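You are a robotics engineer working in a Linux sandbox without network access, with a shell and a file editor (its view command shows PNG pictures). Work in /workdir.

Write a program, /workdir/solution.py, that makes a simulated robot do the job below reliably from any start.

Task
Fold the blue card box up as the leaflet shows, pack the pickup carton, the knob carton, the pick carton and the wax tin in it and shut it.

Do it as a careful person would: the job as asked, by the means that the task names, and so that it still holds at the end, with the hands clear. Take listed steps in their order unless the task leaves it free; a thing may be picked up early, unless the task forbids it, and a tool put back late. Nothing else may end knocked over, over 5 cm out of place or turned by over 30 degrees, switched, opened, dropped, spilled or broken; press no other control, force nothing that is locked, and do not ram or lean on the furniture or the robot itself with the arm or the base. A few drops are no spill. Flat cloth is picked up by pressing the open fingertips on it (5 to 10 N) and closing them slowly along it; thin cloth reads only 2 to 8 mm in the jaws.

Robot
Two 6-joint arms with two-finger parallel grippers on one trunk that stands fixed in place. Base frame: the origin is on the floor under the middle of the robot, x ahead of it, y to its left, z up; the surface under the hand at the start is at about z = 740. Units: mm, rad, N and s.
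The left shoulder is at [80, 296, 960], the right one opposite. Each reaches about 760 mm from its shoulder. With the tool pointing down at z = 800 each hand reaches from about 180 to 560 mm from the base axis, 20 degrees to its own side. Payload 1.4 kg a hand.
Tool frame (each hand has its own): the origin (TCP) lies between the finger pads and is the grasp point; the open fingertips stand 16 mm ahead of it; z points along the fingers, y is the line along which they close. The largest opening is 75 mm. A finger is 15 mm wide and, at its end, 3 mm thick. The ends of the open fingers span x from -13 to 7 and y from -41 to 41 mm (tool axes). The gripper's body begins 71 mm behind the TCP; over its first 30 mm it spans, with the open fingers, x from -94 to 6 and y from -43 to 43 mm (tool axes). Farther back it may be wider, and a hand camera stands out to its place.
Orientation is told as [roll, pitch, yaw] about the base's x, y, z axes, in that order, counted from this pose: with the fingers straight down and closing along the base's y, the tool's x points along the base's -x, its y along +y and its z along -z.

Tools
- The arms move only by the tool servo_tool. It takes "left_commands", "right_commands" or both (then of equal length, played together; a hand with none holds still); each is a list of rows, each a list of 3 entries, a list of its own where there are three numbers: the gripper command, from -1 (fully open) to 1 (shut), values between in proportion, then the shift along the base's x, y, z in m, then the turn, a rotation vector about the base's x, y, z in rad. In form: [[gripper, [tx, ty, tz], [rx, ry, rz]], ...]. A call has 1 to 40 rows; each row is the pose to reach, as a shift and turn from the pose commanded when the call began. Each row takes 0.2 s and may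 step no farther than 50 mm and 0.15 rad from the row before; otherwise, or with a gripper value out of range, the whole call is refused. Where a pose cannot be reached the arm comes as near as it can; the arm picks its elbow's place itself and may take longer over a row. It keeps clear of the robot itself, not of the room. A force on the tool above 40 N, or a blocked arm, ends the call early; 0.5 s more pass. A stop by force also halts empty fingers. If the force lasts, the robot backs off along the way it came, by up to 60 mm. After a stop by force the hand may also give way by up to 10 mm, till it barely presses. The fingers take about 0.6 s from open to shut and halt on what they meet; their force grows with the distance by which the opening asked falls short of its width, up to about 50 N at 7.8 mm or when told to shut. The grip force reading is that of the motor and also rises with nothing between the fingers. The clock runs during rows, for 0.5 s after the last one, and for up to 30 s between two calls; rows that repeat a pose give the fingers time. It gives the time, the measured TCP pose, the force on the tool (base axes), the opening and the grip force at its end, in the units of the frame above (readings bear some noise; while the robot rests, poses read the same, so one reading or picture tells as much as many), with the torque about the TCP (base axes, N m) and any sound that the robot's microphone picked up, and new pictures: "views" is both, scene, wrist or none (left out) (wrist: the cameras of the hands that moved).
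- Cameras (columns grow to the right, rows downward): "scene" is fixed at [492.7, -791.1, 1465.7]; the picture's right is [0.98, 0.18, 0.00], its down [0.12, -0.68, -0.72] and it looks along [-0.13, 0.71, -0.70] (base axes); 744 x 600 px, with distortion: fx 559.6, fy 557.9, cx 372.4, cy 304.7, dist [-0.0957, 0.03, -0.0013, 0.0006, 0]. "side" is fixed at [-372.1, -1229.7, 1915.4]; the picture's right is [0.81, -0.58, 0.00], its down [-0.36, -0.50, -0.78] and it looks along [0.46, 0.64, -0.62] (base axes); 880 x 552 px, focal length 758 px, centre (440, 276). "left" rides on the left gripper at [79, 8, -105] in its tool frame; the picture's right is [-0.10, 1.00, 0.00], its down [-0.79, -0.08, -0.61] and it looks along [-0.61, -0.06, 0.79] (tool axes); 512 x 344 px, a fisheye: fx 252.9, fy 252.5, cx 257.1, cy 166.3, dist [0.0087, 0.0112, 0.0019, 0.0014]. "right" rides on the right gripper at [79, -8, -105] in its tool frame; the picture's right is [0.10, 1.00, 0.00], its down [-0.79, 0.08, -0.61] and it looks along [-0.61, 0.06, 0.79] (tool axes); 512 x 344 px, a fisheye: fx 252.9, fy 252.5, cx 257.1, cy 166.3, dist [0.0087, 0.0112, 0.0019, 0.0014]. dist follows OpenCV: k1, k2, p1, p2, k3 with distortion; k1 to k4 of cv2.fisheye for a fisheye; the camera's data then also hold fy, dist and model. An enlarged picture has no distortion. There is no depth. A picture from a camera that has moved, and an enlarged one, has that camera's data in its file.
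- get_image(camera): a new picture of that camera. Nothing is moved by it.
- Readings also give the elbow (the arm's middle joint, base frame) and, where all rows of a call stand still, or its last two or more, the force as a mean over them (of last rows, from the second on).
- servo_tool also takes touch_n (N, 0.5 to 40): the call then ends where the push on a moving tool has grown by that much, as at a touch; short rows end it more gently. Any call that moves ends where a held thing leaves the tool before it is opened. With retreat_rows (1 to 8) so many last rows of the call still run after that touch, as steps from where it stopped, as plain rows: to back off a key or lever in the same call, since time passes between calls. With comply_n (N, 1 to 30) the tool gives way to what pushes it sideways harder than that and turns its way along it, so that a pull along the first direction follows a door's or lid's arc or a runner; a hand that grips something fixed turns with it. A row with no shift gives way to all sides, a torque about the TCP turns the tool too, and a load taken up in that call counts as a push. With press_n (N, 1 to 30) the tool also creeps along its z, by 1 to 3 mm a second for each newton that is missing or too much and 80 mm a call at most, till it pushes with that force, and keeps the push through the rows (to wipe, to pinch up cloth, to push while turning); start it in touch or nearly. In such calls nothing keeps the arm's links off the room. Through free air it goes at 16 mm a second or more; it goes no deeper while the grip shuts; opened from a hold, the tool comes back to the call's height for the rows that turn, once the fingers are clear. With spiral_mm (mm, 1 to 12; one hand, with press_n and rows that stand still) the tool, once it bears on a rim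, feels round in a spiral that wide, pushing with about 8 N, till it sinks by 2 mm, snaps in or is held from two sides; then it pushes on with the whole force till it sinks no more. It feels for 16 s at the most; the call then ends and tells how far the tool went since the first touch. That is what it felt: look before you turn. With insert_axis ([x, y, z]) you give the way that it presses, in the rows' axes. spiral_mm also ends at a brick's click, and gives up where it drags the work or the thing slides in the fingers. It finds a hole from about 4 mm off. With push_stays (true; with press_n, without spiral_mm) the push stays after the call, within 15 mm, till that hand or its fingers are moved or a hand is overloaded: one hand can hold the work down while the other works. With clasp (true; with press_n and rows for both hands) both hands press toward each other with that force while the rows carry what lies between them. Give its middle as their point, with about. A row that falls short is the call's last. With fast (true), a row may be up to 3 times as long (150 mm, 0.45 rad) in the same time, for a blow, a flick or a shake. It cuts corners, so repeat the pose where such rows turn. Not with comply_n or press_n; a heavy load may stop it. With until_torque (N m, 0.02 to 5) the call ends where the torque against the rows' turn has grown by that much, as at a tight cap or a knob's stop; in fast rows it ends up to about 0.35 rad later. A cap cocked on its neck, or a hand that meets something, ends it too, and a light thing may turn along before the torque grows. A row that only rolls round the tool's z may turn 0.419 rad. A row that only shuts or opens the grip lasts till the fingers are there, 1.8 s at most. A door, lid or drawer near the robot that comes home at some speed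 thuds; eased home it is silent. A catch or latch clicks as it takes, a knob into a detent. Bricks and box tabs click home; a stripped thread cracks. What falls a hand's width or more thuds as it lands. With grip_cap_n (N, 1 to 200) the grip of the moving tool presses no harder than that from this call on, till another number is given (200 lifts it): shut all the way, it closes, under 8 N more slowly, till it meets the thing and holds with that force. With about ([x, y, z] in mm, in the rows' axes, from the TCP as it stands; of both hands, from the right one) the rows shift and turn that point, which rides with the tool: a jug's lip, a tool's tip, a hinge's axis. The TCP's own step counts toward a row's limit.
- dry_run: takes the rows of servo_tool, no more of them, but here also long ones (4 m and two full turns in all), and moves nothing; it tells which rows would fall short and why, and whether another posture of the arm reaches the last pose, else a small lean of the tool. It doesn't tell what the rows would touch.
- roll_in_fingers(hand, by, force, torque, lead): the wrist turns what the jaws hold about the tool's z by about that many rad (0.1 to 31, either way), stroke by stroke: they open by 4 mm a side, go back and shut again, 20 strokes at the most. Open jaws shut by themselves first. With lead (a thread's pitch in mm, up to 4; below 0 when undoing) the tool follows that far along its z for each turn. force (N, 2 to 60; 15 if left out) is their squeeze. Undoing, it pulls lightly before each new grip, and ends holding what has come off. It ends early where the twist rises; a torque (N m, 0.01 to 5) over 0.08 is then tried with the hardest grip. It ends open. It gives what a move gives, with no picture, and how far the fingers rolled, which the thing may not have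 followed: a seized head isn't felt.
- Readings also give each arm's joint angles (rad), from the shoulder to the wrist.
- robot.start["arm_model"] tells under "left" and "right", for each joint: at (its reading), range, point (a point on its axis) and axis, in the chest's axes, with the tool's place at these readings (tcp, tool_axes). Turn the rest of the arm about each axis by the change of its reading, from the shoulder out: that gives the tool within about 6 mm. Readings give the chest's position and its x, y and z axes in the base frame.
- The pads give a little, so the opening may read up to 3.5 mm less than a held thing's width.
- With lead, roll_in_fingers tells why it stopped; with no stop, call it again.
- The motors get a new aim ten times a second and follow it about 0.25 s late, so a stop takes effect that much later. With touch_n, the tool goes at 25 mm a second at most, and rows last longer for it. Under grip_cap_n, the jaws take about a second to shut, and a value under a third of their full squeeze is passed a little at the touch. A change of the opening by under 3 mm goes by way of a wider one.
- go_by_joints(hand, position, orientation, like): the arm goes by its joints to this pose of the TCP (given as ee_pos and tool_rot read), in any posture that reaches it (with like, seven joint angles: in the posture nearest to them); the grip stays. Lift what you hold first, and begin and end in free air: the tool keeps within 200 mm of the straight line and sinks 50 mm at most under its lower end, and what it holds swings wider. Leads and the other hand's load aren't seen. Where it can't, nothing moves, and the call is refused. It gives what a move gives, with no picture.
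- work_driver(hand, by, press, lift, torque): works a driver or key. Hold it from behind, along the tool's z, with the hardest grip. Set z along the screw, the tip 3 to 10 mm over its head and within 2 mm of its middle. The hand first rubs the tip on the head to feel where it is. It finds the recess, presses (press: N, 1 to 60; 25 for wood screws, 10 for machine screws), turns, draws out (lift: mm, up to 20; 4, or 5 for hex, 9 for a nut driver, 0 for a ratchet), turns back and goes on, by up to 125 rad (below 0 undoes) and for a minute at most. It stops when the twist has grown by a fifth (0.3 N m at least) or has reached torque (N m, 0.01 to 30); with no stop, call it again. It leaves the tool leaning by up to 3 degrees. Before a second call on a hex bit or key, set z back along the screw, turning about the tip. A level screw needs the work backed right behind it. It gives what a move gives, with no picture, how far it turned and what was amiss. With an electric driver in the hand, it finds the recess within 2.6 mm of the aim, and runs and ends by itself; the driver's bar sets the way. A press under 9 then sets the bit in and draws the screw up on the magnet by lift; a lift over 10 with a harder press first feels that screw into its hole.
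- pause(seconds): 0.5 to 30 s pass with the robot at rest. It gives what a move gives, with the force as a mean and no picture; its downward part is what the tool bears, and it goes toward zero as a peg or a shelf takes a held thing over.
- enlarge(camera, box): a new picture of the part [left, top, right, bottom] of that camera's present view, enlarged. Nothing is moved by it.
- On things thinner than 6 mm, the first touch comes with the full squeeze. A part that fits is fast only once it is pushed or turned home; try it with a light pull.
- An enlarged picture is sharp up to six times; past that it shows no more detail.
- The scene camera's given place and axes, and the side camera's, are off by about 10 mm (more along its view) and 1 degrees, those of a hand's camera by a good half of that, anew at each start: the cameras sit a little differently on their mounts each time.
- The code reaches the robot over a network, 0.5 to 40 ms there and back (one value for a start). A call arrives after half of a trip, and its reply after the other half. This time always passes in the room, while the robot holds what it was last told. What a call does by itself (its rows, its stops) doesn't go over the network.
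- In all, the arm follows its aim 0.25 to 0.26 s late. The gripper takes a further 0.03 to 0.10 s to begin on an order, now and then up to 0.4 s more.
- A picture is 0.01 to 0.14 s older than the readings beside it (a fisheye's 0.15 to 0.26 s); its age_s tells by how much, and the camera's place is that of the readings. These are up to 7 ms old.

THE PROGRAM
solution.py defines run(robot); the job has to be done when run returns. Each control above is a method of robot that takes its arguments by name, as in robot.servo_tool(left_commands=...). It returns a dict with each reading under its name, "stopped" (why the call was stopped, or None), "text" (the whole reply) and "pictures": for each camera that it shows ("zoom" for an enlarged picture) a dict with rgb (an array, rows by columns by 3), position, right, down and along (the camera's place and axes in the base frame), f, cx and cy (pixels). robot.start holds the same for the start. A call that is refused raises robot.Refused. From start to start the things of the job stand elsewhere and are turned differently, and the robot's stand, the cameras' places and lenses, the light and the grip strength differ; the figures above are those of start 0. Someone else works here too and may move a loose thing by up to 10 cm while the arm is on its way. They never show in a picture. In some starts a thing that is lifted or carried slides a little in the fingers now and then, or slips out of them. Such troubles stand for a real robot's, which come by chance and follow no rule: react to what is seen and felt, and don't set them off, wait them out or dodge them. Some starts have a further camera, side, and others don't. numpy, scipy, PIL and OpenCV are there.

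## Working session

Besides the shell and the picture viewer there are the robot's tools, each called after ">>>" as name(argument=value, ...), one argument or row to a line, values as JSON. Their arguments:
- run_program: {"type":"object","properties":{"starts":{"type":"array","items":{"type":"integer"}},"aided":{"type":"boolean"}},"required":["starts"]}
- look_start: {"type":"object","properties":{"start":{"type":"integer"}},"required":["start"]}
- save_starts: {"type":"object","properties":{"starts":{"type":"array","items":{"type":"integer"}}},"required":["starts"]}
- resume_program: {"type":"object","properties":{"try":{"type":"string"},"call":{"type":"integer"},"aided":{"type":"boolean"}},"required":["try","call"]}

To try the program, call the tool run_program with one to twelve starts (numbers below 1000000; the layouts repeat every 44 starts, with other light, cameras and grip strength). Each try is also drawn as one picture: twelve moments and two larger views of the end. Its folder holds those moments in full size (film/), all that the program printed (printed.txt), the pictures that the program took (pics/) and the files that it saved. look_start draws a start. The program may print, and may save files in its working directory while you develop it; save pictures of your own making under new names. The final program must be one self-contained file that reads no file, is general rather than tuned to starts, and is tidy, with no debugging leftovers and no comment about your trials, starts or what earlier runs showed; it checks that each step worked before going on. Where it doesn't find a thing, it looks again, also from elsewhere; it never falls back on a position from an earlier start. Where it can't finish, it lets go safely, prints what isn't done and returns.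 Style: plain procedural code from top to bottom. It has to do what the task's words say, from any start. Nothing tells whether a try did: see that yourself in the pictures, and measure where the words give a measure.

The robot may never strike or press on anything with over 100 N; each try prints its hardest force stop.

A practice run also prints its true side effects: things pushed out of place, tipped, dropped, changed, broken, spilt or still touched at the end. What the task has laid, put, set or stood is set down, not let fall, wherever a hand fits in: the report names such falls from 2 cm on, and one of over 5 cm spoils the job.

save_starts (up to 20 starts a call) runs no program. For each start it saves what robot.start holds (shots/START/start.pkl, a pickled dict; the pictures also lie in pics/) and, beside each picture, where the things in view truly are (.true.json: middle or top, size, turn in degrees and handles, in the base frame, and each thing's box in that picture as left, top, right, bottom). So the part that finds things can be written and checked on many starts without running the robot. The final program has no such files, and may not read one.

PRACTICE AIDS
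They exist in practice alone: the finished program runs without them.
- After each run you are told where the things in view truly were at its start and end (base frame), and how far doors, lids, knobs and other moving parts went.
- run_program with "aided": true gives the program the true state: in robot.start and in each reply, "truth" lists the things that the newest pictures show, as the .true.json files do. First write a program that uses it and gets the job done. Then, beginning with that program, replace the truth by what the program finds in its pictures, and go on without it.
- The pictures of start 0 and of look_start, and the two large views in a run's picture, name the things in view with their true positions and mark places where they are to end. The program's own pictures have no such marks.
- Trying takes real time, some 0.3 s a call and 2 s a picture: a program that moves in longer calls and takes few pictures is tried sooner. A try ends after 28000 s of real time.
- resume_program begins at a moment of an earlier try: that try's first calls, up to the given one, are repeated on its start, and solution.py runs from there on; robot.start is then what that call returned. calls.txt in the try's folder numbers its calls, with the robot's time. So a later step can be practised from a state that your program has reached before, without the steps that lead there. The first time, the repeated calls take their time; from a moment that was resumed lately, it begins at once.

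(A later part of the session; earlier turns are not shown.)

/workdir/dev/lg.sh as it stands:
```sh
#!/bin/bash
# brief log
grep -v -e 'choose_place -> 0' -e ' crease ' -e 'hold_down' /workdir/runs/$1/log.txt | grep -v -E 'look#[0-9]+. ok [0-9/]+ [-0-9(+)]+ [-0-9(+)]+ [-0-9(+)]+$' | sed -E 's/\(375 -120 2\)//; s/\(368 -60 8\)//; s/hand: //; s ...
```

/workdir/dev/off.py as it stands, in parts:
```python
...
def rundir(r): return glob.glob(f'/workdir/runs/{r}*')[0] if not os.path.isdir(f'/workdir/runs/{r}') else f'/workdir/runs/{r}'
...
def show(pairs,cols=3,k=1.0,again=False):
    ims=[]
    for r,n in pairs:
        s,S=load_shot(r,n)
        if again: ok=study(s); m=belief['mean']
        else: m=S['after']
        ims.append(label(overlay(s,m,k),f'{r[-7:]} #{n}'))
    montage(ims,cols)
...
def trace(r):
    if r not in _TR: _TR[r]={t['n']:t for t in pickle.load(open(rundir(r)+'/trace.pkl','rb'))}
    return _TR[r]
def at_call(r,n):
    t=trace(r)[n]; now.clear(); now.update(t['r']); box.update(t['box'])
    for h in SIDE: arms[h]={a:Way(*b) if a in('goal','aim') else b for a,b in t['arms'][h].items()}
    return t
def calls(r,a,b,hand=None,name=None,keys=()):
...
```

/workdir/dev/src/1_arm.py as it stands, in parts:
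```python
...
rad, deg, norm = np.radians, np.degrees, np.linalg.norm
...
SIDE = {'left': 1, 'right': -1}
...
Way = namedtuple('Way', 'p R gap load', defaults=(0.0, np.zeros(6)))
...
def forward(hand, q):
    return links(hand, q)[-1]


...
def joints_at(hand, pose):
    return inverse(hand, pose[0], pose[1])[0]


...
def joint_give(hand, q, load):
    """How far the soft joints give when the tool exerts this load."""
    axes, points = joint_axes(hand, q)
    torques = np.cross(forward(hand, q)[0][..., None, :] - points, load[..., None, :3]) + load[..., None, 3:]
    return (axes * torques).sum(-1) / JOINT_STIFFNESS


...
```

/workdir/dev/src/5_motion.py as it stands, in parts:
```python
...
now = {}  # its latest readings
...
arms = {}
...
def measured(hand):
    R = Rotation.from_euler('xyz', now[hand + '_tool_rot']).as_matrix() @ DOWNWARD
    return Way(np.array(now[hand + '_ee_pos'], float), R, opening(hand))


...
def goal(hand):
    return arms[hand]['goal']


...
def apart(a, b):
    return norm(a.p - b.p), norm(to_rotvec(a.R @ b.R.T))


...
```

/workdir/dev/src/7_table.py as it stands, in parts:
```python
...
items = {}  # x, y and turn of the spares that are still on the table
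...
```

```bash
cd /workdir/dev; cat > /tmp/b.py <<'E'
exec(open('/workdir/dev/off.py').read())
rows=[]
for r in ['091_start0','091_start5','091_start7','091_start10','087_start0','087_start5','087_start7','087_start10']:
    tr=trace(r)
    for n,t in tr.items():
        if t['name']!='servo_tool': continue
        at_call(r,n)
        for h in SIDE:
            if h+'_commands' in t['k']:
                a=arms[h]['aim']; m=measured(h)
                stop=now.get('stopped') or ''
                ref=tr.get(n)
                # aim stored in trace is the aim before this call; use next call's
                nx=tr.get(n+1)
                g=goal(h); q=joints_at(h,g); aim=q-arms[h]['offset']+arms[h]['lead']+joint_give(h,q,g.load)
                A=Way(*forward(h,aim)); 
                e=deg(aim-joints_at(h,m)); rows.append((r,n,h,apart(A,m)[0],deg(apart(A,m)[1]),e,stop[:60],t['k'][h+'_commands']))
ok=[x for x in rows if not x[6]]
ok.sort(key=lambda x:-x[3])
for x in ok[:8]: print('ok',x[0],x[1],x[2],f'{x[3]:.0f} {x[4]:.1f}',x[5])
ok.sort(key=lambda x:-x[4])
for x in ok[:6]: print('ok',x[0],x[1],x[2],f'{x[3]:.0f} {x[4]:.1f}',x[5])
for x in rows:
    if x[6]: print('ST',x[0],x[1],x[2],f'{x[3]:.0f} {x[4]:.1f}',x[5],x[6],x[7])
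E
python3 /tmp/b.py
```

```text
ok 091_start10 99 left 134 19.5 [-1.   7.9  4.8  6.6  2.5 -0.2]
ok 091_start10 96 left 132 19.1 [-0.1  8.   4.5  6.6  0.2  0.3]
ok 091_start10 143 left 131 20.7 [-0.4  7.4  3.7  9.3 -3.   1.2]
ok 091_start10 146 left 131 20.6 [-1.3  7.4  3.6  9.5 -0.7  1. ]
ok 091_start10 164 left 130 20.5 [-0.2  6.8  4.2  9.1 -3.2  1.6]
ok 087_start7 132 left 129 18.9 [1.6 8.6 5.4 4.8 2.  2.7]
ok 091_start10 167 left 129 20.5 [-0.9  6.9  3.9  9.5 -0.9  1.4]
ok 087_start7 113 left 129 19.0 [1.6 8.9 4.7 5.3 1.8 2.5]
ok 087_start10 35 right 81 75.5 [  2.7  -8.5  27.9 -20.3  -8.5 -72.5]
ok 091_start10 272 right 28 36.4 [  2.3   1.1  -0.6  -0.6   0.  -34.1]
ok 091_start5 428 right 59 33.4 [  6.1   4.2   1.8  -5.7  -0.  -27.4]
ok 091_start5 458 left 82 30.9 [10.4 -9.1  4.4 -7.6 18.6 29.1]
ok 091_start5 457 left 82 30.9 [10.4 -9.2  4.5 -7.7 18.5 29.1]
ok 091_start5 75 right 24 30.6 [  3.3   1.   -1.    0.5   0.4 -27.3]
ST 091_start5 101 right 123 22.7 [ 0.6  3.6  4.  14.3  0.3 -3.2] stopped in row 13 (right hand): the arm was blocked (hand on 13
ST 091_start5 123 right 120 22.7 [ 0.8  3.7  3.2 15.   1.  -2.9] stopped in row 13 (right hand): the arm was blocked; the com 13
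ST 091_start5 597 left 4 0.3 [-0.3  0.2  0.5 -0.8 -0.3 -0.3] stopped in row 2 (left hand): the held thing left the tool;  2
ST 091_start5 603 left 5 0.4 [-0.3 -0.2  0.7 -0.3  0.4 -0.4] stopped in row 2 (left hand): the held thing left the tool;  2
ST 091_start7 43 right 114 21.7 [ 0.7  3.6  3.7 13.9  2.9 -2.7] stopped in row 13 (right hand): the arm was blocked (hand on 13
ST 091_start7 82 left 140 23.9 [ 0.2  6.7  4.  12.7 -4.3  2.4] stopped in row 9 (left hand): the arm was blocked (hand on s 9
ST 091_start7 93 left 139 23.8 [ 0.1  6.6  4.  12.6 -4.5  2.5] stopped in row 9 (left hand): the arm was blocked (hand on s 9
ST 091_start7 106 left 139 23.6 [-0.1  6.5  4.1 12.4 -4.5  2.2] stopped in row 9 (left hand): the arm was blocked (hand on s 9
ST 091_start7 117 left 138 23.4 [-0.4  6.7  3.9 12.3 -4.5  1.9] stopped in row 9 (left hand): the arm was blocked (hand on s 9
ST 091_start10 298 right 57 3.2 [ 0.2  5.1  3.4 -5.5  1.   0.2] stopped in row 1 (right hand): the held thing left the tool; 1
ST 091_start10 534 left 112 12.2 [-0.5 10.4  4.9 -3.8  4.2  0.2] stopped in row 3 (left hand): the force on the tool passed i 3
ST 091_start10 570 left 8 0.9 [ 0.  -0.7 -0.6  0.4  0.   0.1] stopped in row 1 (left hand): the held thing left the tool;  1
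ST 091_start10 612 left 9 1.0 [ 0.8  1.  -0.5  0.5  0.5  0.5] stopped in row 8 (left hand): the held thing left the tool;  8
ST 091_start10 626 left 55 4.5 [ 0.9  5.2  2.9 -3.5 -1.3  1. ] stopped in row 4 (left hand): the force on the tool passed i 5
ST 087_start7 41 right 117 22.4 [ 0.6  3.7  3.7 14.5  2.2 -2.8] stopped in row 13 (right hand): the arm was blocked (hand on 13
ST 087_start7 47 right 8 2.4 [-0.3 -0.1  0.8 -2.7 -0.1  1.1] stopped in row 2 (right hand): the force on the tool passed  2
ST 087_start7 157 right 55 0.9 [ -1.1   0.9  12.2 -12.6  -0.8  -1.1] stopped in row 10 (right hand): the arm was blocked (arm nea 11
```

```bash
cd /workdir/dev; cat >> /tmp/b.py <<'E'
print()
ok=[x for x in ok if x[7]<40 and abs(x[5][5])<8]
for j in (3,4,1,2,0):
    ok.sort(key=lambda x:-abs(x[5][j]))
    for x in ok[:6]: print('J',j+1,x[0],x[1],x[2],f'{x[3]:.0f} {x[4]:.1f}',x[5])
print(trace('091_start7')[82]['r']['text'][:700])
E
python3 /tmp/b.py | tail -42
```

```text
J 5 091_start5 635 right 83 19.9 [  2.2  -1.   -4.1 -10.2 -14.3   2.7]
J 5 091_start10 479 left 90 14.1 [ 0.2  5.7  2.9  0.6 10.7 -0. ]
J 5 091_start5 501 left 82 10.3 [ 0.2  6.5  3.2 -2.7 -7.6  0.9]
J 5 087_start10 81 left 119 17.6 [-0.2  7.4  3.9  4.6  7.5 -0.4]
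J 5 091_start5 549 right 48 8.4 [ 0.2  4.5  2.  -2.9  7.5  0.4]
J 2 087_start10 141 right 40 6.2 [  2.8 -16.4   4.1   6.8  -0.    0. ]
J 2 087_start10 142 right 40 6.2 [  2.9 -16.4   4.    6.8   0.    0.1]
J 2 087_start10 115 right 22 6.1 [  1.5 -10.1  10.4  -6.3   1.2   1.6]
J 2 087_start10 117 right 23 6.0 [  1.6 -10.1  10.4  -6.2   1.3   1.6]
J 2 087_start10 96 right 23 5.8 [ 1.5 -9.9 10.3 -6.1  1.4  1.6]
J 2 087_start10 94 right 22 5.8 [ 1.4 -9.8 10.3 -6.1  1.4  1.6]
J 3 091_start5 493 left 66 7.0 [  0.1   0.1 -14.4   7.8   2.7   0.1]
J 3 087_start10 90 right 23 6.3 [  2.3  -7.6  12.5 -10.5   2.6   2.4]
J 3 087_start10 134 right 22 6.3 [  2.3  -7.5  12.4 -10.6   2.5   2.6]
J 3 087_start10 111 right 21 6.5 [  2.2  -7.3  12.3 -10.9   2.6   2.6]
J 3 087_start10 135 right 23 6.0 [  2.3  -7.3  12.2 -10.3   2.3   2.6]
J 3 087_start10 112 right 22 6.2 [  2.4  -7.2  12.2 -10.8   2.1   2.4]
J 1 087_start10 142 right 40 6.2 [  2.9 -16.4   4.    6.8   0.    0.1]
J 1 091_start0 661 left 53 12.3 [-2.9  0.4 -2.7 -6.1 -1.5  7.7]
J 1 091_start0 662 left 53 12.3 [-2.8  0.3 -2.7 -6.2 -1.5  7.7]
J 1 087_start10 141 right 40 6.2 [  2.8 -16.4   4.1   6.8  -0.    0. ]
J 1 087_start10 55 right 24 6.3 [-2.5 -9.3  8.8 -4.1 -4.1 -1.9]
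J 1 087_start10 110 right 21 6.5 [  2.4  -5.8  11.6 -11.3   3.2   2.6]
time: 142.5
left_ee_pos: [323.9, -135.3, 764.0]
left_tool_rot: [0.53, -0.009, -2.642]
left_wrist_force: [0.6, -0.6, 1.3]
left_ft_torque: [-0.11, -0.04, 0.05]
left_finger_gap: 0.0
left_finger_force: 35.7
left_joint angles: [1.117, 0.782, 0.0, 1.798, 0.03, 1.587, -1.527]
left_elbow: [150.1, 115.0, 1147.2]
right_ee_pos: [248.0, -220.7, 940.9]
right_tool_rot: [0.225, 0.314, -1.438]
right_wrist_force: [0.5, 0.1, -1.3]
right_ft_torque: [-0.04, -0.05, 0.0]
right_finger_gap: 29.7
right_finger_force: 0.1
right_joint angles: [-0.101, -0.454, 0.0, 2.436, 1.004, 1.218, 1.4]
right_elbow: [-35.0, -290.0, 1197.0]
left joints allow a turn about the tool's z of: [0.524, -3.665]
chest position: [-0.1, -0.0, 9
```

```bash
cd /workdir/dev; python3 /tmp/b.py | grep -E '^J [45]'; python3 - <<'E'
exec(open('/workdir/dev/off.py').read())
print(trace('091_start7')[82]['r']['stopped']); print(trace('091_start5')[101]['r']['stopped']); print(trace('091_start5')[123]['r']['stopped'])
calls('091_start7',79,83,'left')
calls('091_start5',88,101,'right','side-',['side-'])
E
```

```text
J 4 087_start0 42 right 59 12.2 [  0.3   2.   -0.3 -13.3   2.1   2.7]
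J 4 091_start10 42 right 59 11.8 [  0.5   2.3  -0.5 -13.   -0.4   2.3]
J 4 091_start0 109 right 60 12.1 [  0.4   2.5  -1.1 -12.7  -0.1   2.4]
J 4 091_start5 46 right 61 11.5 [  0.1   2.8  -1.  -12.7   1.9   2.7]
J 4 091_start0 43 right 59 11.6 [  0.2   2.5  -1.1 -12.6   1.9   2.4]
J 4 087_start7 64 right 103 19.6 [ 0.4  3.7  3.1 12.5  1.4 -2.2]
J 5 091_start5 636 right 83 20.0 [  2.2  -1.   -4.  -10.4 -14.3   2.7]
J 5 091_start5 635 right 83 19.9 [  2.2  -1.   -4.1 -10.2 -14.3   2.7]
J 5 091_start10 479 left 90 14.1 [ 0.2  5.7  2.9  0.6 10.7 -0. ]
J 5 091_start5 501 left 82 10.3 [ 0.2  6.5  3.2 -2.7 -7.6  0.9]
J 5 087_start10 81 left 119 17.6 [-0.2  7.4  3.9  4.6  7.5 -0.4]
J 5 091_start5 549 right 48 8.4 [ 0.2  4.5  2.  -2.9  7.5  0.4]
stopped in row 9 (left hand): the arm was blocked (hand on something outside); the commanded pose is now the measured one
stopped in row 13 (right hand): the arm was blocked (hand on something outside); the commanded pose is now the measured one
stopped in row 13 (right hand): the arm was blocked; the commanded pose is now the measured one
79 l 3 goal [30.  50.  46.5] g0 load [0. 0. 0.] err [ 0.6 -0.3  2.2] rot [-0.2 -0.1  0.1] gap 0.0 ff 35.1 F [-1.5  0.8  1.6] 
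80 l 1 goal [30.  50.  46.5] g0 load [0. 0. 0.] err [ 0.5 -0.1  2.1] rot [-0.2 -0.1  0.1] gap 0.0 ff 35.6 F [-0.6 -0.1  2.1] 
81 l 2 goal [30.  50.   8.5] g0 load [0. 0. 0.] err [-1.4  0.1  0.4] rot [ 0.1  0.1 -0.1] gap 0.0 ff 35.8 F [ 0.9 -0.   3.6] 
82 l 9 goal [30.  50.  -0.5] g0 load [  0.   0. -17.] err [ 1.6 -5.3  6.4] rot [-1.3 -0.8 -0.1] gap 0.0 ff 35.7 F [ 0.5 -0.7  1.3] stopped in row 9 (left hand): the arm wa
83 l go_by_joints goal [30.  50.  -0.5] g0 load [  0.   0. -17.] err [ 1.3 -4.1  6. ] rot [-1.  -0.7 -0.1] gap 0.0 ff 35.4 F [-1.4  3.2  1.1] 
88 r 1 goal [   0.  -230.4   46.6] g72 load [0. 0. 0.] err [-0.6 -0.3  0.8] rot [-0.1 -0.2 -0.2] gap 72.2 ff 0.0 F [ 0.5 -0.4  2. ] 
89 r 2 goal [   0.  -230.4    7.6] g72 load [0. 0. 0.] err [0.8 0.6 2.1] rot [ 0.  -0.1 -0. ] gap 72.2 ff 0.1 F [1.6 0.2 1.3] 
90 r 1 goal [   0.  -230.4    7.6] g72 load [0. 0. 0.] err [ 0.1  0.7 -1.2] rot [ 0.2 -0.1 -0.1] gap 72.2 ff 0.1 F [0.7 1.4 1.4] 
91 r 1 goal [   0.  -230.4    7.6] g72 load [0. 0. 0.] err [-0.5  0.  -2.7] rot [ 0.1  0.  -0.1] gap 72.2 ff 0.0 F [ 2.4 -7.1 -1.1] 
92 r 7 goal [   0.  -230.4    0.1] g72 load [  0.   0. -11.] err [-2.   1.5  0.9] rot [0.  0.4 0.1] gap 72.2 ff 0.0 F [-0.2  5.7 11.3] 
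93 r 2 goal [   0.  -230.4    0. ] g72 load [  0.   0. -16.] err [-2.6  1.1  0.6] rot [-0.1  0.5  0.3] gap 71.8 ff 0.1 F [ 0.1 -2.3 16.7] 
94 r 1 goal [   0.  -229.9    0.6] g69 load [  0.   0. -16.] err [-2.7  0.4 -0.2] rot [-0.2  0.5  0.2] gap 69.5 ff 2.4 F [ 0.4  0.3 15.2] 
95 r 1 goal [   0.  -229.4    0.5] g65 load [  0.   0. -16.] err [-2.5  0.2 -0. ] rot [-0.   0.5  0.2] gap 66.1 ff 3.3 F [ 0.4 -1.  15.8] 
96 r 1 goal [   0.  -228.9    0.4] g62 load [  0.   0. -16.] err [-2.3 -0.3  0.1] rot [-0.3  0.4  0.2] gap 62.7 ff 3.5 F [ 1.2 -4.4 14.9] S-=90 
97 r 1 goal [   0.  -228.4    0.5] g59 load [  0.   0. -16.] err [-2.3 -1.1  0.1] rot [-0.5  0.4  0.2] gap 60.0 ff 7.1 F [-1.9  3.9 15.1] S-=90 
98 r 1 goal [   0.  -228.9    0.4] g55 load [  0.   0. -16.] err [-2.6 -1.9  0.2] rot [-0.4  0.5  0.1] gap 56.2 ff 6.9 F [-0.2  5.1 15.6] 
99 r 1 goal [   0.  -230.6    0.1] g52 load [  0.   0. -16.] err [-2.5 -1.   0.7] rot [-0.2  0.6  0.1] gap 54.0 ff 9.0 F [-0.5  2.5 16.2] 
100 r 1 goal [  -0.  -232.3   -0.2] g48 load [  0.   0. -16.] err [-3.2 -0.5  1.3] rot [-0.1  0.6 -0.1] gap 50.9 ff 9.9 F [ 2.1 -4.2 16.3] 
101 r 13 goal [   0.  -224.4   18.4] g48 load [ -0.    2.3 -13.3] err [ 0.5 -4.5  2.4] rot [-1.  -0.4 -0.5] gap 48.3 ff 0.0 F [ 1.1 -2.3  0.2] S-=90 stopped in row 13 (right hand): the arm 
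```

```bash
cd /workdir/dev; python3 - <<'E'
exec(open('/workdir/dev/off.py').read())
for r in ('091_start0','091_start10'):
    L=[l for l in open(rundir(r)+'/log.txt') if 'roll_front' in l or 'press_front' in l][:2]; print(L)
E
cat e14.py | head -80; cat ../runs/049*/printed.txt | cut -c1-200 | tail -40
```

```text
[' 610   952 roll_front\n', ' 648  1013  press_front {hand: left, pitch: -6}\n']
[' 490   835 roll_front\n', ' 541   906 roll_front\n']
def run(robot):
    init(robot); h='left'; st=sense(False)
    if MOCK():
        st=dict(x=380,y=-105,th=-8,IW=13); usebox(st); press('right',(0,-25),ori(0,0,-20))
    A['right']['wr']=lean_on('right',(0,0,-14))[3]
    W_,down=front_way(st,u=0)
    a=W_[0]; a0=(a[0]+B['R']@[0,10,0],a[1],0)
    go(h,*travel(h,(a0[0]+[0,0,40],a[1],0),z=830),a0); settle(h,2,1)
    def pr(i): print(i,tipv(h,-1)[1:],tipv(h,1)[1:],S['r'][h+'_finger_force'],np.round(S['r'][h+'_wrist_force'][1:]),*[f'{n}{ang(n)}' for n in ('FW','WT','IW','FE+','FE-','S+','S-')],angles()[:22] if 'box' in angles() else '')
    pr('s'); go(h,*W_[:7],step=10); pr(6)
    go('right',lean_on('right',(0,3,-18)))
    for i,w in enumerate(W_[7:],7):
        go(h,w,step=10); pr(i)
    zoom(W(0,70,40),110)
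    go('right',lean_on('right',(0,0,-14)))
    for z,N in ((40,12),(25,14),(12,14)): go(h,down(z,38,N),step=6); pr(z)
    zoom(W(0,70,40),110)
    go(h,down(14,38,2)); go(h,down(14,24,2),step=3); pr('24'); go(h,down(14,12,2),step=3); pr('12')
    grip(h,0,5); pr('shut'); zoom(W(0,70,40),110)
    grip(h,40,3); p,R=A[h]['goal']; go(h,(p+[0,0,90],R)); park(h); unpress('right'); park('right'); sense(say=True)
s [201.    1.2] [201.    1.2] 37.2 [-1. -0.] FW-0.0 WT0.4 IW12.6 FE+84.1 FE-82.1 S+86.8 S-92.0 
6 [90.8 85.7] [90.8 85.7] 36.7 [7. 0.] FW73.0 WT7.4 IW22.9 FE+87.2 FE-87.6 S+85.4 S-86.5 
7 [71.4 87.2] [97.4 72.1] 0.0 [0. 4.] FW87.1 WT6.0 IW21.3 FE+89.2 FE-89.3 S+85.3 S-86.5 
8 [57.3 84.4] [108.7  54. ] 0.0 [2. 5.] FW90.5 WT11.7 IW28.8 FE+90.4 FE-90.1 S+85.3 S-86.4 
9 [50.9 78.9] [102.8  49.3] 0.0 [8. 4.] FW90.5 WT17.5 IW35.0 FE+90.7 FE-90.1 S+85.3 S-86.4 
10 [45.5 71.1] [98.3 43. ] 0.0 [6. 6.] FW90.5 WT29.0 IW37.7 FE+91.3 FE-90.5 S+85.3 S-86.4 
11 [42.3 59.8] [95.6 37. ] 0.2 [5. 6.] FW90.5 WT46.0 IW38.6 FE+92.7 FE-91.6 S+85.3 S-86.5 
12 [44.3 45.7] [97.3 28.2] 1.4 [3. 5.] FW88.1 WT68.4 IW39.6 FE+92.0 FE-90.1 S+86.2 S-87.1 
13 [49.  37.3] [99.1 26.3] 1.1 [1. 4.] FW87.0 WT82.0 IW40.9 FE+89.3 FE-89.3 S+88.1 S-88.2 
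14 [52.  25.5] [98.3 20.1] 1.5 [3. 4.] FW87.8 WT88.3 IW50.0 FE+89.4 FE-89.4 S+89.0 S-89.0 
40 [45.7 11.1] [83.9 11.7] 1.5 [10.  4.] FW88.5 WT95.9 IW50.2 FE+89.5 FE-89.5 S+89.9 S-89.9 
25 [45.1 -0. ] [83.2  0.6] 0.4 [-6.  8.] FW88.5 WT96.2 IW49.8 FE+89.5 FE-89.5 S+90.0 S-90.0 
12 [45.5 -0.9] [83.6 -0.3] 0.4 [-1. 12.] FW88.5 WT96.2 IW49.8 FE+89.5 FE-89.5 S+90.0 S-90.0 
24 [60.   3.2] [83.2  3.2] 13.3 [-11.  -5.] FW88.8 WT86.7 IW77.4 FE+89.5 FE-89.5 S+89.9 S-90.0 
12 [68.8  3.3] [83.5  3.3] 15.7 [ 0. -1.] FW89.4 WT71.8 IW101.5 FE+89.6 FE-89.6 S+89.7 S-90.0 
TEXT stopped in row 1 (right hand): the force on the tool passed its limit at 40 N (the readings are from after the stop); the commanded pose is now the measured one
STOP stopped in row 1 (right hand): the force on the tool passed its limit at 40 N (the readings are from after the stop); the commanded pose is now the measured one
shut [73.6  3.1] [82.   3.1] 46.0 [ 1. -1.] FW89.9 WT72.9 IW107.4 FE+89.6 FE-89.6 S+88.8 S-90.0 
ST x=381 y=-102 th=-8 FE-=82 S-=92 S+=87 BE+=-13 FE+=84 BE-=-38
```

```bash
cd /workdir/dev; python3 - <<'E' | cut -c1-220
exec(open('/workdir/dev/off.py').read())
calls('091_start0',618,654,'left',None,['front','top','inner','side+','side-'])
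E
grep -v '^$' ../runs/052*/printed.txt | cut -c1-200 | tail -20
```

```text
618 l 1 goal [  0.  200.9  39.1] g0 load [0. 0. 0.] err [0.4 0.2 2.3] rot [-0.  -0.3  0.1] gap 0.0 ff 36.3 F [ 0.5 -0.6  3. ] FW=0 WT=-0 IW=14 S+=81 S-=86 
619 l 2 goal [ -0.  200.9  -1.2] g0 load [0. 0. 0.] err [-1.4  1.9  1.9] rot [-0.   0.5  0.3] gap 0.0 ff 35.7 F [-0.9  0.1  5. ] FW=0 WT=-0 IW=14 S+=81 S-=86 
620 l 1 goal [ -0.  200.9  -1.2] g0 load [0. 0. 0.] err [-2.5  0.6  1.5] rot [0.  0.5 0.1] gap 0.0 ff 36.2 F [-4.5  3.7  6.4] FW=0 WT=-0 IW=14 S+=81 S-=86 
621 l 17 goal [-0.  97.6 84.5] g0 load [ 0.  -3.4 -1. ] err [-1.9 -3.7  0.2] rot [-1.   0.1 -0.6] gap 0.0 ff 36.1 F [-5.4  6.8  1.4] FW=72 WT=7 IW=25 S+=80 S-=86 
623 l 2 goal [ 0.4 97.8 73.7] g30 load [ 0.  -4.4 -1.8] err [ -1.4 -13.3   6.8] rot [-2.3 -0.5 -1.1] gap 29.5 ff 0.1 F [0.2 1.5 3.7] FW=87 WT=6 IW=24 S+=80 S-=85 
624 l 2 goal [ 0.8 98.2 59.7] g60 load [ 0.  -5.3 -3. ] err [ -1.6 -14.7   9.4] rot [-3.1 -0.7 -1.1] gap 59.5 ff 0.6 F [-4.3  6.   5.9] FW=91 WT=12 IW=32 S+=80 S-=85 
625 l 1 goal [ 0.7 94.  58.2] g60 load [ 0.  -6.8 -4.7] err [ -1.9 -16.4   5.9] rot [-3.8 -0.3 -1.1] gap 59.5 ff 0.0 F [-4.3  7.1  4.5] FW=91 WT=18 IW=38 S+=80 S-=85 
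626 l 1 goal [ 0.7 90.1 55.9] g60 load [ 0.  -7.8 -7.2] err [ -1.9 -17.    2. ] rot [-3.1 -0.9 -1. ] gap 59.5 ff 0.2 F [-4.3  6.7  4.5] FW=92 WT=30 IW=40 S+=80 S-=85 
627 l 1 goal [ 0.6 84.6 53.1] g58 load [ 0.  -5.7 -9. ] err [ -2.2 -12.8   0.7] rot [-2.2 -0.4 -0.7] gap 58.0 ff 0.5 F [-3.6  6.4  7.5] FW=91 WT=35 IW=46 S+=80 S-=85 
628 l 1 goal [ 0.5 80.3 48.5] g56 load [  0.   -3.1 -10.1] err [-2.8 -8.5 -0.3] rot [-1.7  0.  -0.4] gap 56.4 ff 1.2 F [-2.8  4.2  8.5] FW=91 WT=31 IW=64 S+=80 S-=85 
629 l 1 goal [ 0.3 76.3 45.7] g51 load [ -0.   -0.9 -10.5] err [-3.3 -3.6 -0.5] rot [-0.9  0.6 -0.1] gap 51.8 ff 1.0 F [-3.   3.4  9.2] FW=91 WT=28 IW=80 S+=81 S-=85 
630 l 1 goal [ 0.2 73.3 41.8] g46 load [  0.    1.3 -10.4] err [-3.7  0.9  1.2] rot [-0.1  0.9  0.2] gap 45.9 ff 0.9 F [-3.   2.8 10.7] FW=91 WT=28 IW=90 S+=82 S-=85 
633 l 7 goal [ 0.  63.9  7. ] g38 load [0. 0. 0.] err [-4.2  4.8  1.5] rot [ 0.9  0.8 -0.2] gap 39.1 ff 7.4 F [-7.2  9.4 -0.4] FW=89 WT=25 IW=113 S+=85 S-=85 
634 l 1 goal [ 0.  63.9  7. ] g38 load [0. 0. 0.] err [-0.2 -0.9  0.9] rot [ 0.3 -0.2 -0. ] gap 39.0 ff 6.6 F [-8.2 11.4  2.1] FW=89 WT=25 IW=113 S+=85 S-=85 
635 l 2 goal [ 0.  68.9  7. ] g28 load [ 0.  0. -2.] err [ 4.1 -4.3  0.8] rot [-0.8 -0.8  0.3] gap 35.1 ff 43.3 F [ 7.8 -7.9  0.7] FW=90 WT=24 IW=119 S+=85 S-=85 
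636 l 2 goal [ 0.  73.9  7. ] g18 load [ 0.  0. -2.] err [ 4.5 -8.1  1.1] rot [-1.8 -0.9  0.6] gap 34.8 ff 41.6 F [  7.4 -10.4   0.4] FW=90 WT=22 IW=121 S+=85 S-=85 
637 l 2 goal [ 0.  77.4  7. ] g11 load [ 0.  0. -2.] err [ 3.7 -8.8  0.5] rot [-1.7 -0.9  0.6] gap 34.4 ff 49.7 F [-2.4  0.6  0.5] FW=90 WT=18 IW=125 S+=86 S-=86 
638 l 5 goal [ 0.  77.4  7. ] g0 load [ 0.  0. -2.] err [ 3.7 -8.5  0.8] rot [-1.7 -0.8  0.4] gap 34.0 ff 47.8 F [ 4.1 -5.9  0.8] FW=90 WT=16 IW=127 S+=86 S-=86 
639 l 7 goal [ 0.  82.9  4. ] g0 load [  0.   0. -22.] err [  2.  -11.9  -1.5] rot [-2.4 -0.7  0.2] gap 33.4 ff 45.4 F [ 4.  -5.9 19.6] FW=90 WT=16 IW=128 S+=86 S-=86 
640 l 3 goal [ 0.  82.9  4. ] g7 load [  0.   0. -22.] err [  2.3 -11.8  -1.3] rot [-2.4 -0.7  0.2] gap 33.4 ff 44.2 F [ 2.5 -5.2 19.5] FW=90 WT=16 IW=128 S+=86 S-=86 
641 l pause goal [ 0.  82.9  4. ] g7 load [  0.   0. -22.] err [  2.3 -11.7  -1.4] rot [-2.5 -0.7  0.1] gap 33.3 ff 43.8 F [ 2.8 -4.6 20.4] FW=90 WT=15 IW=129 S+=86 S-=86 
642 l 3 goal [ 0.  82.9  4. ] g10 load [  0.   0. -22.] err [  2.3 -11.6  -1.4] rot [-2.5 -0.7  0.1] gap 33.3 ff 44.5 F [ 1.8 -5.4 19.7] FW=90 WT=15 IW=129 S+=87 S-=87 
643 l pause goal [ 0.  82.9  4. ] g10 load [  0.   0. -22.] err [  2.  -11.3  -1.2] rot [-2.5 -0.7  0.1] gap 33.1 ff 43.4 F [ 2.7 -4.7 20.3] FW=90 WT=14 IW=130 S+=87 S-=87 
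644 l 8 goal [ 0.  77.7  3. ] g10 load [0. 0. 0.] err [ 1.1 -3.3  2.2] rot [-0.8 -0.  -0. ] gap 11.5 ff 5.1 F [-3.5  5.5  1. ] FW=90 WT=55 IW=122 S-=88 
645 l 3 goal [ 0.  77.7  3. ] g24 load [0. 0. 0.] err [ 1.7 -3.4  2.6] rot [-1.2  0.   0. ] gap 24.1 ff 2.7 F [ 2.5 -1.2  0.6] FW=90 WT=41 IW=120 S+=88 S-=88 
646 l 2 goal [ 0.  77.7  3. ] g40 load [0. 0. 0.] err [ 1.5 -3.6  2.6] rot [-1.1  0.1  0.1] gap 40.4 ff 0.8 F [ 0.5 -0.2 -0.4] FW=86 WT=34 IW=103 S+=88 S-=88 
647 l 3 goal [ 0.  77.7 73. ] g40 load [0. 0. 0.] err [-4.4  3.8 -6.3] rot [0.8 0.8 0. ] gap 40.8 ff 4.9 F [-0.8  1.4 -3. ] FW=86 WT=32 IW=104 S-=88 
648 l 4 goal [ 0.  77.7 73. ] g0 load [0. 0. 0.] err [-2.8  2.7 -1. ] rot [ 1.   0.2 -0.1] gap 8.5 ff 50.0 F [-1.5  2.9 -2. ] FW=90 WT=58 IW=122 S-=88 
649 l 1 goal [ 0.  76.5 60.5] g0 load [0. 0. 0.] err [-0.1  0.5  0.7] rot [ 0.3 -0.4 -0.1] gap 8.5 ff 50.0 F [ 3.5 -3.8  1.2] FW=90 WT=58 IW=121 S-=89 
650 l 3 goal [ 0.  76.5 50.5] g0 load [0. 0. 0.] err [-1.2  2.9 -2.1] rot [ 0.8 -0.1  0. ] gap 8.5 ff 50.1 F [-4.3  4.7  1.2] FW=90 WT=58 IW=121 S-=89 
651 l 5 goal [ 0.  76.5 52.5] g0 load [  0.   0. -15.] err [-12.8  13.  -36.2] rot [3.4 2.9 0.1] gap 8.5 ff 49.5 F [-0.6  1.7  3.9] FW=90 WT=59 IW=121 S-=89 
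652 l 5 goal [ 0.  76.5 52.5] g0 load [  0.   0. -28.] err [-16.9  15.3 -49.9] rot [2.9 5.  0.8] gap 8.8 ff 49.7 F [-5.6  7.6 13.3] FW=90 WT=59 IW=120 S-=89 
653 l 10 goal [ 0.  76.5 54.5] g0 load [0. 0. 0.] err [ -7.    6.4 -14.4] rot [2.2 1.6 0.3] gap 8.4 ff 48.7 F [ 0.7  0.3 -2.9] FW=90 WT=58 IW=121 S-=88 
654 l 2 goal [  0.   76.5 108.5] g0 load [0. 0. 0.] err [ -4.1   5.7 -11.1] rot [2.3 1.  0.3] gap 8.4 ff 49.3 F [-2.3  1.  -5. ] FW=90 WT=58 IW=121 S-=88 
down [45.1  9.8] 38.2 2.1 5 FW88.5 WT96.5 IW49.5 | box[2. 1. 1.] 0 t0 I
TEXT stopped in row 2 (left hand): the held thing left the tool; the commanded pose is now the measured one
28 [53.3  3. ] 31.9 2.9 2 FW88.7 WT96.0 IW58.0 | box[2. 2. 2.] -1 t0 
18 [61.6  4.1] 19.5 16.7 0 FW88.9 WT79.5 IW88.5 | box[ 3. -2.  2.] -1 
11 [68.9  2.3] 11.2 11.2 0 FW89.7 WT69.8 IW107.3 | box[ 2. -3.  1.] -1 
squeeze [73.8  2. ] 8.5 40.8 -1 FW90.0 WT70.8 IW109.4 | box[ 4. -0.  2.] -1 
load [75.  -1.3] 8.5 40.5 19 FW89.9 WT71.5 IW108.7 | box[ 4. -0.  2.] -1 
7 [75.1 -1.5] 8.8 12.1 18 FW89.9 WT72.0 IW108.1 | box[ 4. -0.  2.] -1 
7 [75.1 -1.5] 8.8 12.6 18 FW89.9 WT72.2 IW108.0 | box[ 4. -0.  2.] -1 
ease [75.1 -1.9] 10.3 1.0 18 FW89.8 WT73.2 IW106.9 | box[4. 1. 2.] -1 t1 
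ease [75.1 -1.9] 10.2 0.9 19 FW89.8 WT73.5 IW106.7 | box[4. 1. 2.] -1 t0 
open [66.   4.5] 24.4 0.2 1 FW89.7 WT75.9 IW103.1 | box[3. 2. 1.] -1 t0 
open [58.4  4.8] 40.4 0.0 0 FW89.7 WT75.9 IW103.1 | box[3. 2. 1.] -1 t0 
up [80.7 72.4] 0.0 35.0 -2 FW89.7 WT75.9 IW103.1 | box[3. 2. 1.] -1 t0 
TEXT heard: click, click
touch [73.4 53.5] 0.0 34.9 4 FW89.6 WT80.8 IW98.3 | box[3. 2. 2.] -1 t0 
press [74.4 50.5] 0.0 35.4 15 FW89.5 WT83.8 IW95.3 | box[3. 2. 2.] -1 t0 
press [75.5 46. ] 0.0 35.1 26 FW89.6 WT94.7 IW84.6 | box[3. 2. 2.] -1 t0 
up [77.  84.6] 0.0 35.1 -2 FW89.5 WT94.7 IW84.5 | box[1. 4. 2.] 0 t0 W
```

```bash
cd /workdir/dev; ./lg.sh 091_start5 | grep -n -E -B2 -A2 'would meet|!!|STOP' | cut -c1-200 | head -120
```

```text
56- 85 163 lift side+ right {right, flip: 1, along: 0, pitch: 3}
57- 88 174 look#22r ok 68/68 373(+12) -120(-5) 2(-2) FE-=-15? BE-=-36
58: 101 188 STOP stopped in row 13 (right hand): the arm was blocked (hand on something outside); the commanded pose is now the measured one
59: 103 193 !! Setback stopped in row 13 (right hand): the arm was blocked (hand on something outside); the commanded pose is now the measured one
60- 103 193 back_off
61- 108 201 look#23r ok 180/187 377(+14) -120(-4) 2(-2) S+=7/7 FE-=-15?/-37
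--
63- 108 201 lift side+ right {right, flip: 1, along: 0, pitch: 3}
64- 110 206 look#24r ok 65/67 377(+14) -121(-5) 2(-2) FE-=-15?
65: 123 219 STOP stopped in row 13 (right hand): the arm was blocked; the commanded pose is now the measured one
66: 125 224 !! Setback stopped in row 13 (right hand): the arm was blocked; the commanded pose is now the measured one
67- 125 224 back_off
68- 130 232 look#25r ok 101/102 380(+11) -120(-5) 2(-1) S+=19/19 FE-=-15?
--
70- 130 232 make_room -> P(19 {right, flip: 1, along: 0, pitch: 12} (-30, 50)) 0s
71- 132 237 look#26l ok 71/74 380(+11) -122(-7) 2(-1) FE-=-38/-36
72: 149 258 TEXT ched as far as the arm can: row 1 (row 1: the arm would meet the other arm; short by 4.0 mm and 0.01
73: 151 261 !! Setback the arm fell short
74- 151 261 back_off
75- 155 266 bend side+ 153 
--
83- 182 312 look#32l ok 46/48 379(+11) -122(-6) 1(-1) FE+=-15?/-1
84- 186 318 look#33r ok 59/61 379(+11) -123(-7) 1(-1) FE+=-15?/-1
85: 197 329 TEXT ched as far as the arm can: row 1 (row 1: the arm would meet the other arm; short by 5.0 mm and 0.01
86: 198 331 !! Setback the arm fell short
87- 198 331 back_off
88- 202 336 bend side+ 158 
--
145- 425 694 look#69l ok 103/110 376(+11) -121(-8) -8(-1) IW=11/15
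146- 430 710 look#70r BAD 15/44 376(+11) -121(-8) -8(-1) IW=11/15
147: 430 710 !! Setback the box is not as expected
148- 430 710 back_off
149: 433 712 TEXT ched as far as the arm can: row 7 (row 7: the arm would meet the other arm; short by 17.0 mm and 0.0
150: 435 715 !! Setback the arm fell short
151- 435 715 back_off
152: 436 715 TEXT ched as far as the arm can: row 1 (row 1: the arm would meet the other arm; short by 6.0 mm and 0.0 
153- 439 718 bend side+ 102 
154- 441 723 look#71l ok 115/126 376(+11) -121(-8) -8(-1) IW=11/15
--
156- 443 728 look#72l ok 101/111 376(+11) -121(-8) -8(-1) IW=11/15
157- 447 733 look#73r BAD 12/37 376(+11) -121(-8) -8(-1) IW=11/15
158: 447 733 !! Setback the box is not as expected
159- 447 733 back_off
160: 450 735 TEXT ched as far as the arm can: row 7 (row 7: the arm would meet the other arm; short by 16.0 mm and 0.0
161: 452 738 !! Setback the arm fell short
162- 452 738 back_off
163: 453 738 TEXT ched as far as the arm can: row 1 (row 1: the arm would meet the other arm; short by 5.0 mm and 0.0 
164- 456 741 bend side+ 102 
165: 457 741 TEXT ched as far as the arm can: row 1 (row 1: the arm would meet the other arm; short by 24.0 mm and 0.1
166- 458 744 look#74l ok 101/113 374(+9) -121(-8) -8(-1) IW=10/15
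167- 458 744 make_room -> P(21 {right, flip: -1, along: 0, pitch: 0} (-30, 50)) 2s
168- 461 750 look#75l ok 86/103 376(+11) -121(-8) -8(-1) IW=11/15
169- 467 761 look#76r ok 19/29 375(+10) -121(-8) -8(-1) IW=11/15
170: 471 764 TEXT ched as far as the arm can: row 3 (row 3: the arm would meet the other arm; short by 3.0 mm and 0.0 
171- 476 772 look#77r ok 25/27 375(+10) -122(-9) -8(-1) IW=11/15 S+=80/83
172- 476 772 bend side+ 102 
173- 476 772 make_room -> P(20 {right, flip: -1, along: 0, pitch: 0} (-30, 50)) 0s
174: 489 791 TEXT ched as far as the arm can: row 5 (row 5: the arm would meet the other arm; short by 3.0 mm and 0.0 
175: 490 793 !! Setback the arm fell short
176- 490 793 back_off
177- 494 798 bend side+ 102 
--
194- 573 979 look#93r ok 86/93 373(+8) -123(-9) 1(-2) S-=93/89
195- 573 979 make_room -> P(21 {left, pitch: -6} (0, -50)) 3s
196: 597 1016 STOP stopped in row 2 (left hand): the held thing left the tool; the commanded pose is now the measured one
197: 603 1022 STOP stopped in row 2 (left hand): the held thing left the tool; the commanded pose is now the measured one
198- 618 1045 press_front {left, pitch: -6}
199- 628 1059 look#96l BAD 0/57 375(-39) -124(-63) 1(-50) FW=90?/90 WT=90?/60 IW=90?/120 BW=0/-6 S+=84/89 FE+=83/90
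--
203- 636 1076 look#100r BAD 0/161 375(-20) -124(-34) 1(-2) FW=90?/90 WT=90?/60 IW=90?/120 BW=0/-12 S+=84/88 FE+=83/90 BE-=-37/86
204- 638 1082 look#101l BAD 0/60 375(-61) -124(-68) 1(-61) FW=90?/90 WT=90?/60 IW=90?/120 S+=84/88 FE+=83/90 BE-=-37/46
205: 638 1082 !! Failure the box cannot be made out
```

```bash
cd /workdir/dev; grep -h BAD ../runs/091_start{0,5,7,10}/log.txt | cut -c1-150 | head -30; python3 - <<'E'
exec(open('/workdir/dev/off.py').read())
show([('091_start5',70),('091_start5',73),('091_start5',76),('091_start5',69)],2,1.2)
E
```

```text
 656  1025  look#95l BAD 0/93 390(+58) -126(-71) 2(-41) FW=90?/90 WT=90?/60 IW=90?/120 LID=0/-9 S+=84/88 FE+=83/90
 658  1028  look#96l BAD 1/79 390(+2) -126(-44) 2(-39) FW=90?/90 WT=90?/60 IW=90?/120 BW=-0/-40 FE+=83/90 BE-=-9/-18
 660  1031  look#97l BAD 1/88 390(+18) -126(-58) 2(-46) FW=90?/90 WT=90?/59 IW=90?/120 S+=84/88 FE+=83/90 BE-=-9/-18 W-=0/-6
 662  1034  look#98l BAD 0/66 390(-8) -126(-78) 2(-48) FW=90?/90 WT=90?/60 IW=90?/120 LID=0/20 S+=84/88 FE+=83/90 BE-=-9/-18 W-=0/-14
 664  1037  look#99l BAD 0/70 390(-47) -126(-73) 2(-63) FW=90?/90 WT=90?/60 IW=90?/120 BW=-0/-44 S+=84/88 FE+=83/90 BE-=-9/-18
 666  1040  look#100l BAD 0/87 390(+1) -126(-44) 2(-45) FW=90?/90 WT=90?/60 IW=90?/120 BW=-0/-37 S+=84/88 FE+=83/90 BE-=-9/-18
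 430   710    look#70r BAD 15/44 376(+11) -121(-8) -8(-1) IW=11/15
 447   733    look#73r BAD 12/37 376(+11) -121(-8) -8(-1) IW=11/15
 628  1059  look#96l BAD 0/57 375(-39) -124(-63) 1(-50) FW=90?/90 WT=90?/60 IW=90?/120 BW=0/-6 S+=84/89 FE+=83/90
 630  1063  look#97l BAD 0/56 375(-43) -124(+1) 1(-28) FW=90?/90 WT=90?/60 IW=90?/120 BW=0/-10 S+=84/88 FE+=83/90 BE-=-37/21
 632  1067  look#98l BAD 0/63 375(-48) -124(-49) 1(-48) FW=90?/90 WT=90?/60 IW=90?/119 BW=0/-4 S+=84/89 FE+=83/90 BE-=-37/4
 634  1072  look#99l BAD 0/60 375(-41) -124(+3) 1(-16) FW=90?/90 WT=90?/59 IW=90?/121 BW=0/-17 S+=84/88 FE+=83/90 BE-=-37/49
 636  1076  look#100r BAD 0/161 375(-20) -124(-34) 1(-2) FW=90?/90 WT=90?/60 IW=90?/120 BW=0/-12 S+=84/88 FE+=83/90 BE-=-37/86
 638  1082  look#101l BAD 0/60 375(-61) -124(-68) 1(-61) FW=90?/90 WT=90?/60 IW=90?/120 S+=84/88 FE+=83/90 BE-=-37/46
 545   912    look#88r BAD 5/70 384(+14) -125(-5) -1(-0) FW=70?/87 WT=50?/38 IW=45?/103 S+=80/88 FE+=83/89
 551   919    look#89r BAD 1/119 384(+16) -125(-8) -1(-0) FW=70?/87 WT=50?/38 IW=45?/103 S+=80/88 FE+=83/89
 553   922    look#90r BAD 14/163 384(+16) -125(-8) -1(-0) FW=70?/87 WT=50?/37 IW=45?/103 S+=80/88 FE+=83/89
 557   929    look#92r BAD 2/110 390(+22) -113(+4) -1(+0) FW=70?/87 WT=50?/37 IW=45?/103 S+=80/88 FE+=83/89 S-=94/90
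 563   938    look#93r BAD 32/192 390(+22) -113(+2) -1(+0) FW=70?/87 WT=50?/37 IW=45?/102 S+=80/88 FE+=83/89 S-=94/90
 565   942    look#94r BAD 6/154 390(+22) -113(+2) -1(+0) FW=70?/87 WT=50?/37 IW=45?/102 S+=80/88 FE+=83/89 S-=94/90
 569   948    look#96r BAD 11/110 371(+3) -110(+5) 1(+2) FW=70?/86 WT=50?/37 IW=45?/102 S+=80/88 FE+=83/89
```

View /tmp/m.png

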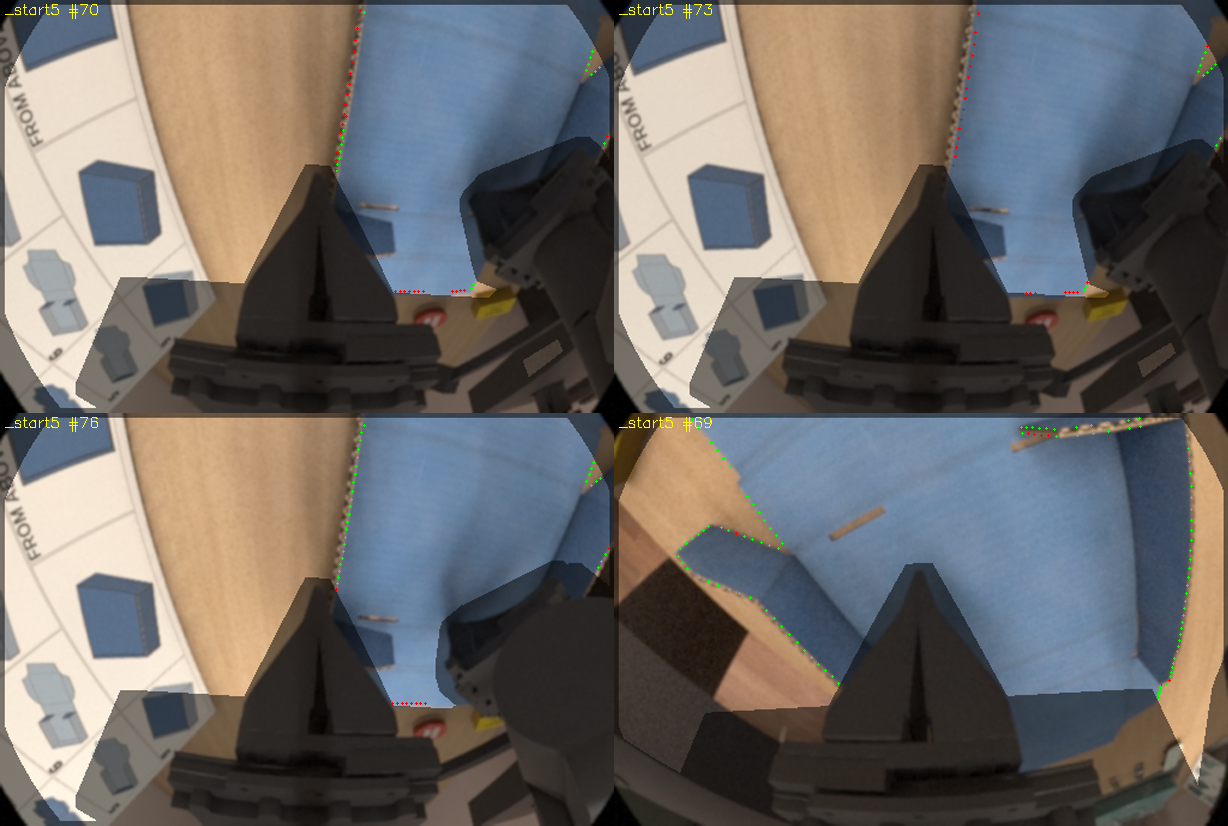

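```bash
cd /workdir/dev; python3 - <<'E'
exec(open('/workdir/dev/off.py').read())
show([('091_start10',88),('091_start10',89),('091_start10',90),('091_start10',93)],2,1.2)
E
grep -E 'look#(8[5-9]|9[0-6])' ../runs/091_start10/log.txt | cut -c1-150
```

```text
 505   862    look#85r ok 69/82 374(+4) -124(+5) 1(+1) S+=82/73 FE+=84/91
 511   871   look#86l ok 95/105 377(+7) -123(+6) 1(+1) S+=80/73
 543   908    look#87r ok 101/154 384(+14) -125(-5) -1(-0) FW=70?/87 WT=50?/38 IW=45?/103 S+=80/88 FE+=83/89 S-=93/91
 545   912    look#88r BAD 5/70 384(+14) -125(-5) -1(-0) FW=70?/87 WT=50?/38 IW=45?/103 S+=80/88 FE+=83/89
 551   919    look#89r BAD 1/119 384(+16) -125(-8) -1(-0) FW=70?/87 WT=50?/38 IW=45?/103 S+=80/88 FE+=83/89
 553   922    look#90r BAD 14/163 384(+16) -125(-8) -1(-0) FW=70?/87 WT=50?/37 IW=45?/103 S+=80/88 FE+=83/89
 555   925    look#91r ok 91/150 390(+22) -113(+4) -1(+0) FW=70?/87 WT=50?/37 IW=45?/103 S+=80/88 FE+=83/89 S-=94/90
 557   929    look#92r BAD 2/110 390(+22) -113(+4) -1(+0) FW=70?/87 WT=50?/37 IW=45?/103 S+=80/88 FE+=83/89 S-=94/90
 563   938    look#93r BAD 32/192 390(+22) -113(+2) -1(+0) FW=70?/87 WT=50?/37 IW=45?/102 S+=80/88 FE+=83/89 S-=94/90
 565   942    look#94r BAD 6/154 390(+22) -113(+2) -1(+0) FW=70?/87 WT=50?/37 IW=45?/102 S+=80/88 FE+=83/89 S-=94/90
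 567   945    look#95r ok 55/89 371(+3) -110(+5) 1(+2) FW=70?/87 WT=50?/37 IW=45?/102 S+=80/88 FE+=83/89
 569   948    look#96r BAD 11/110 371(+3) -110(+5) 1(+2) FW=70?/86 WT=50?/37 IW=45?/102 S+=80/88 FE+=83/89
```

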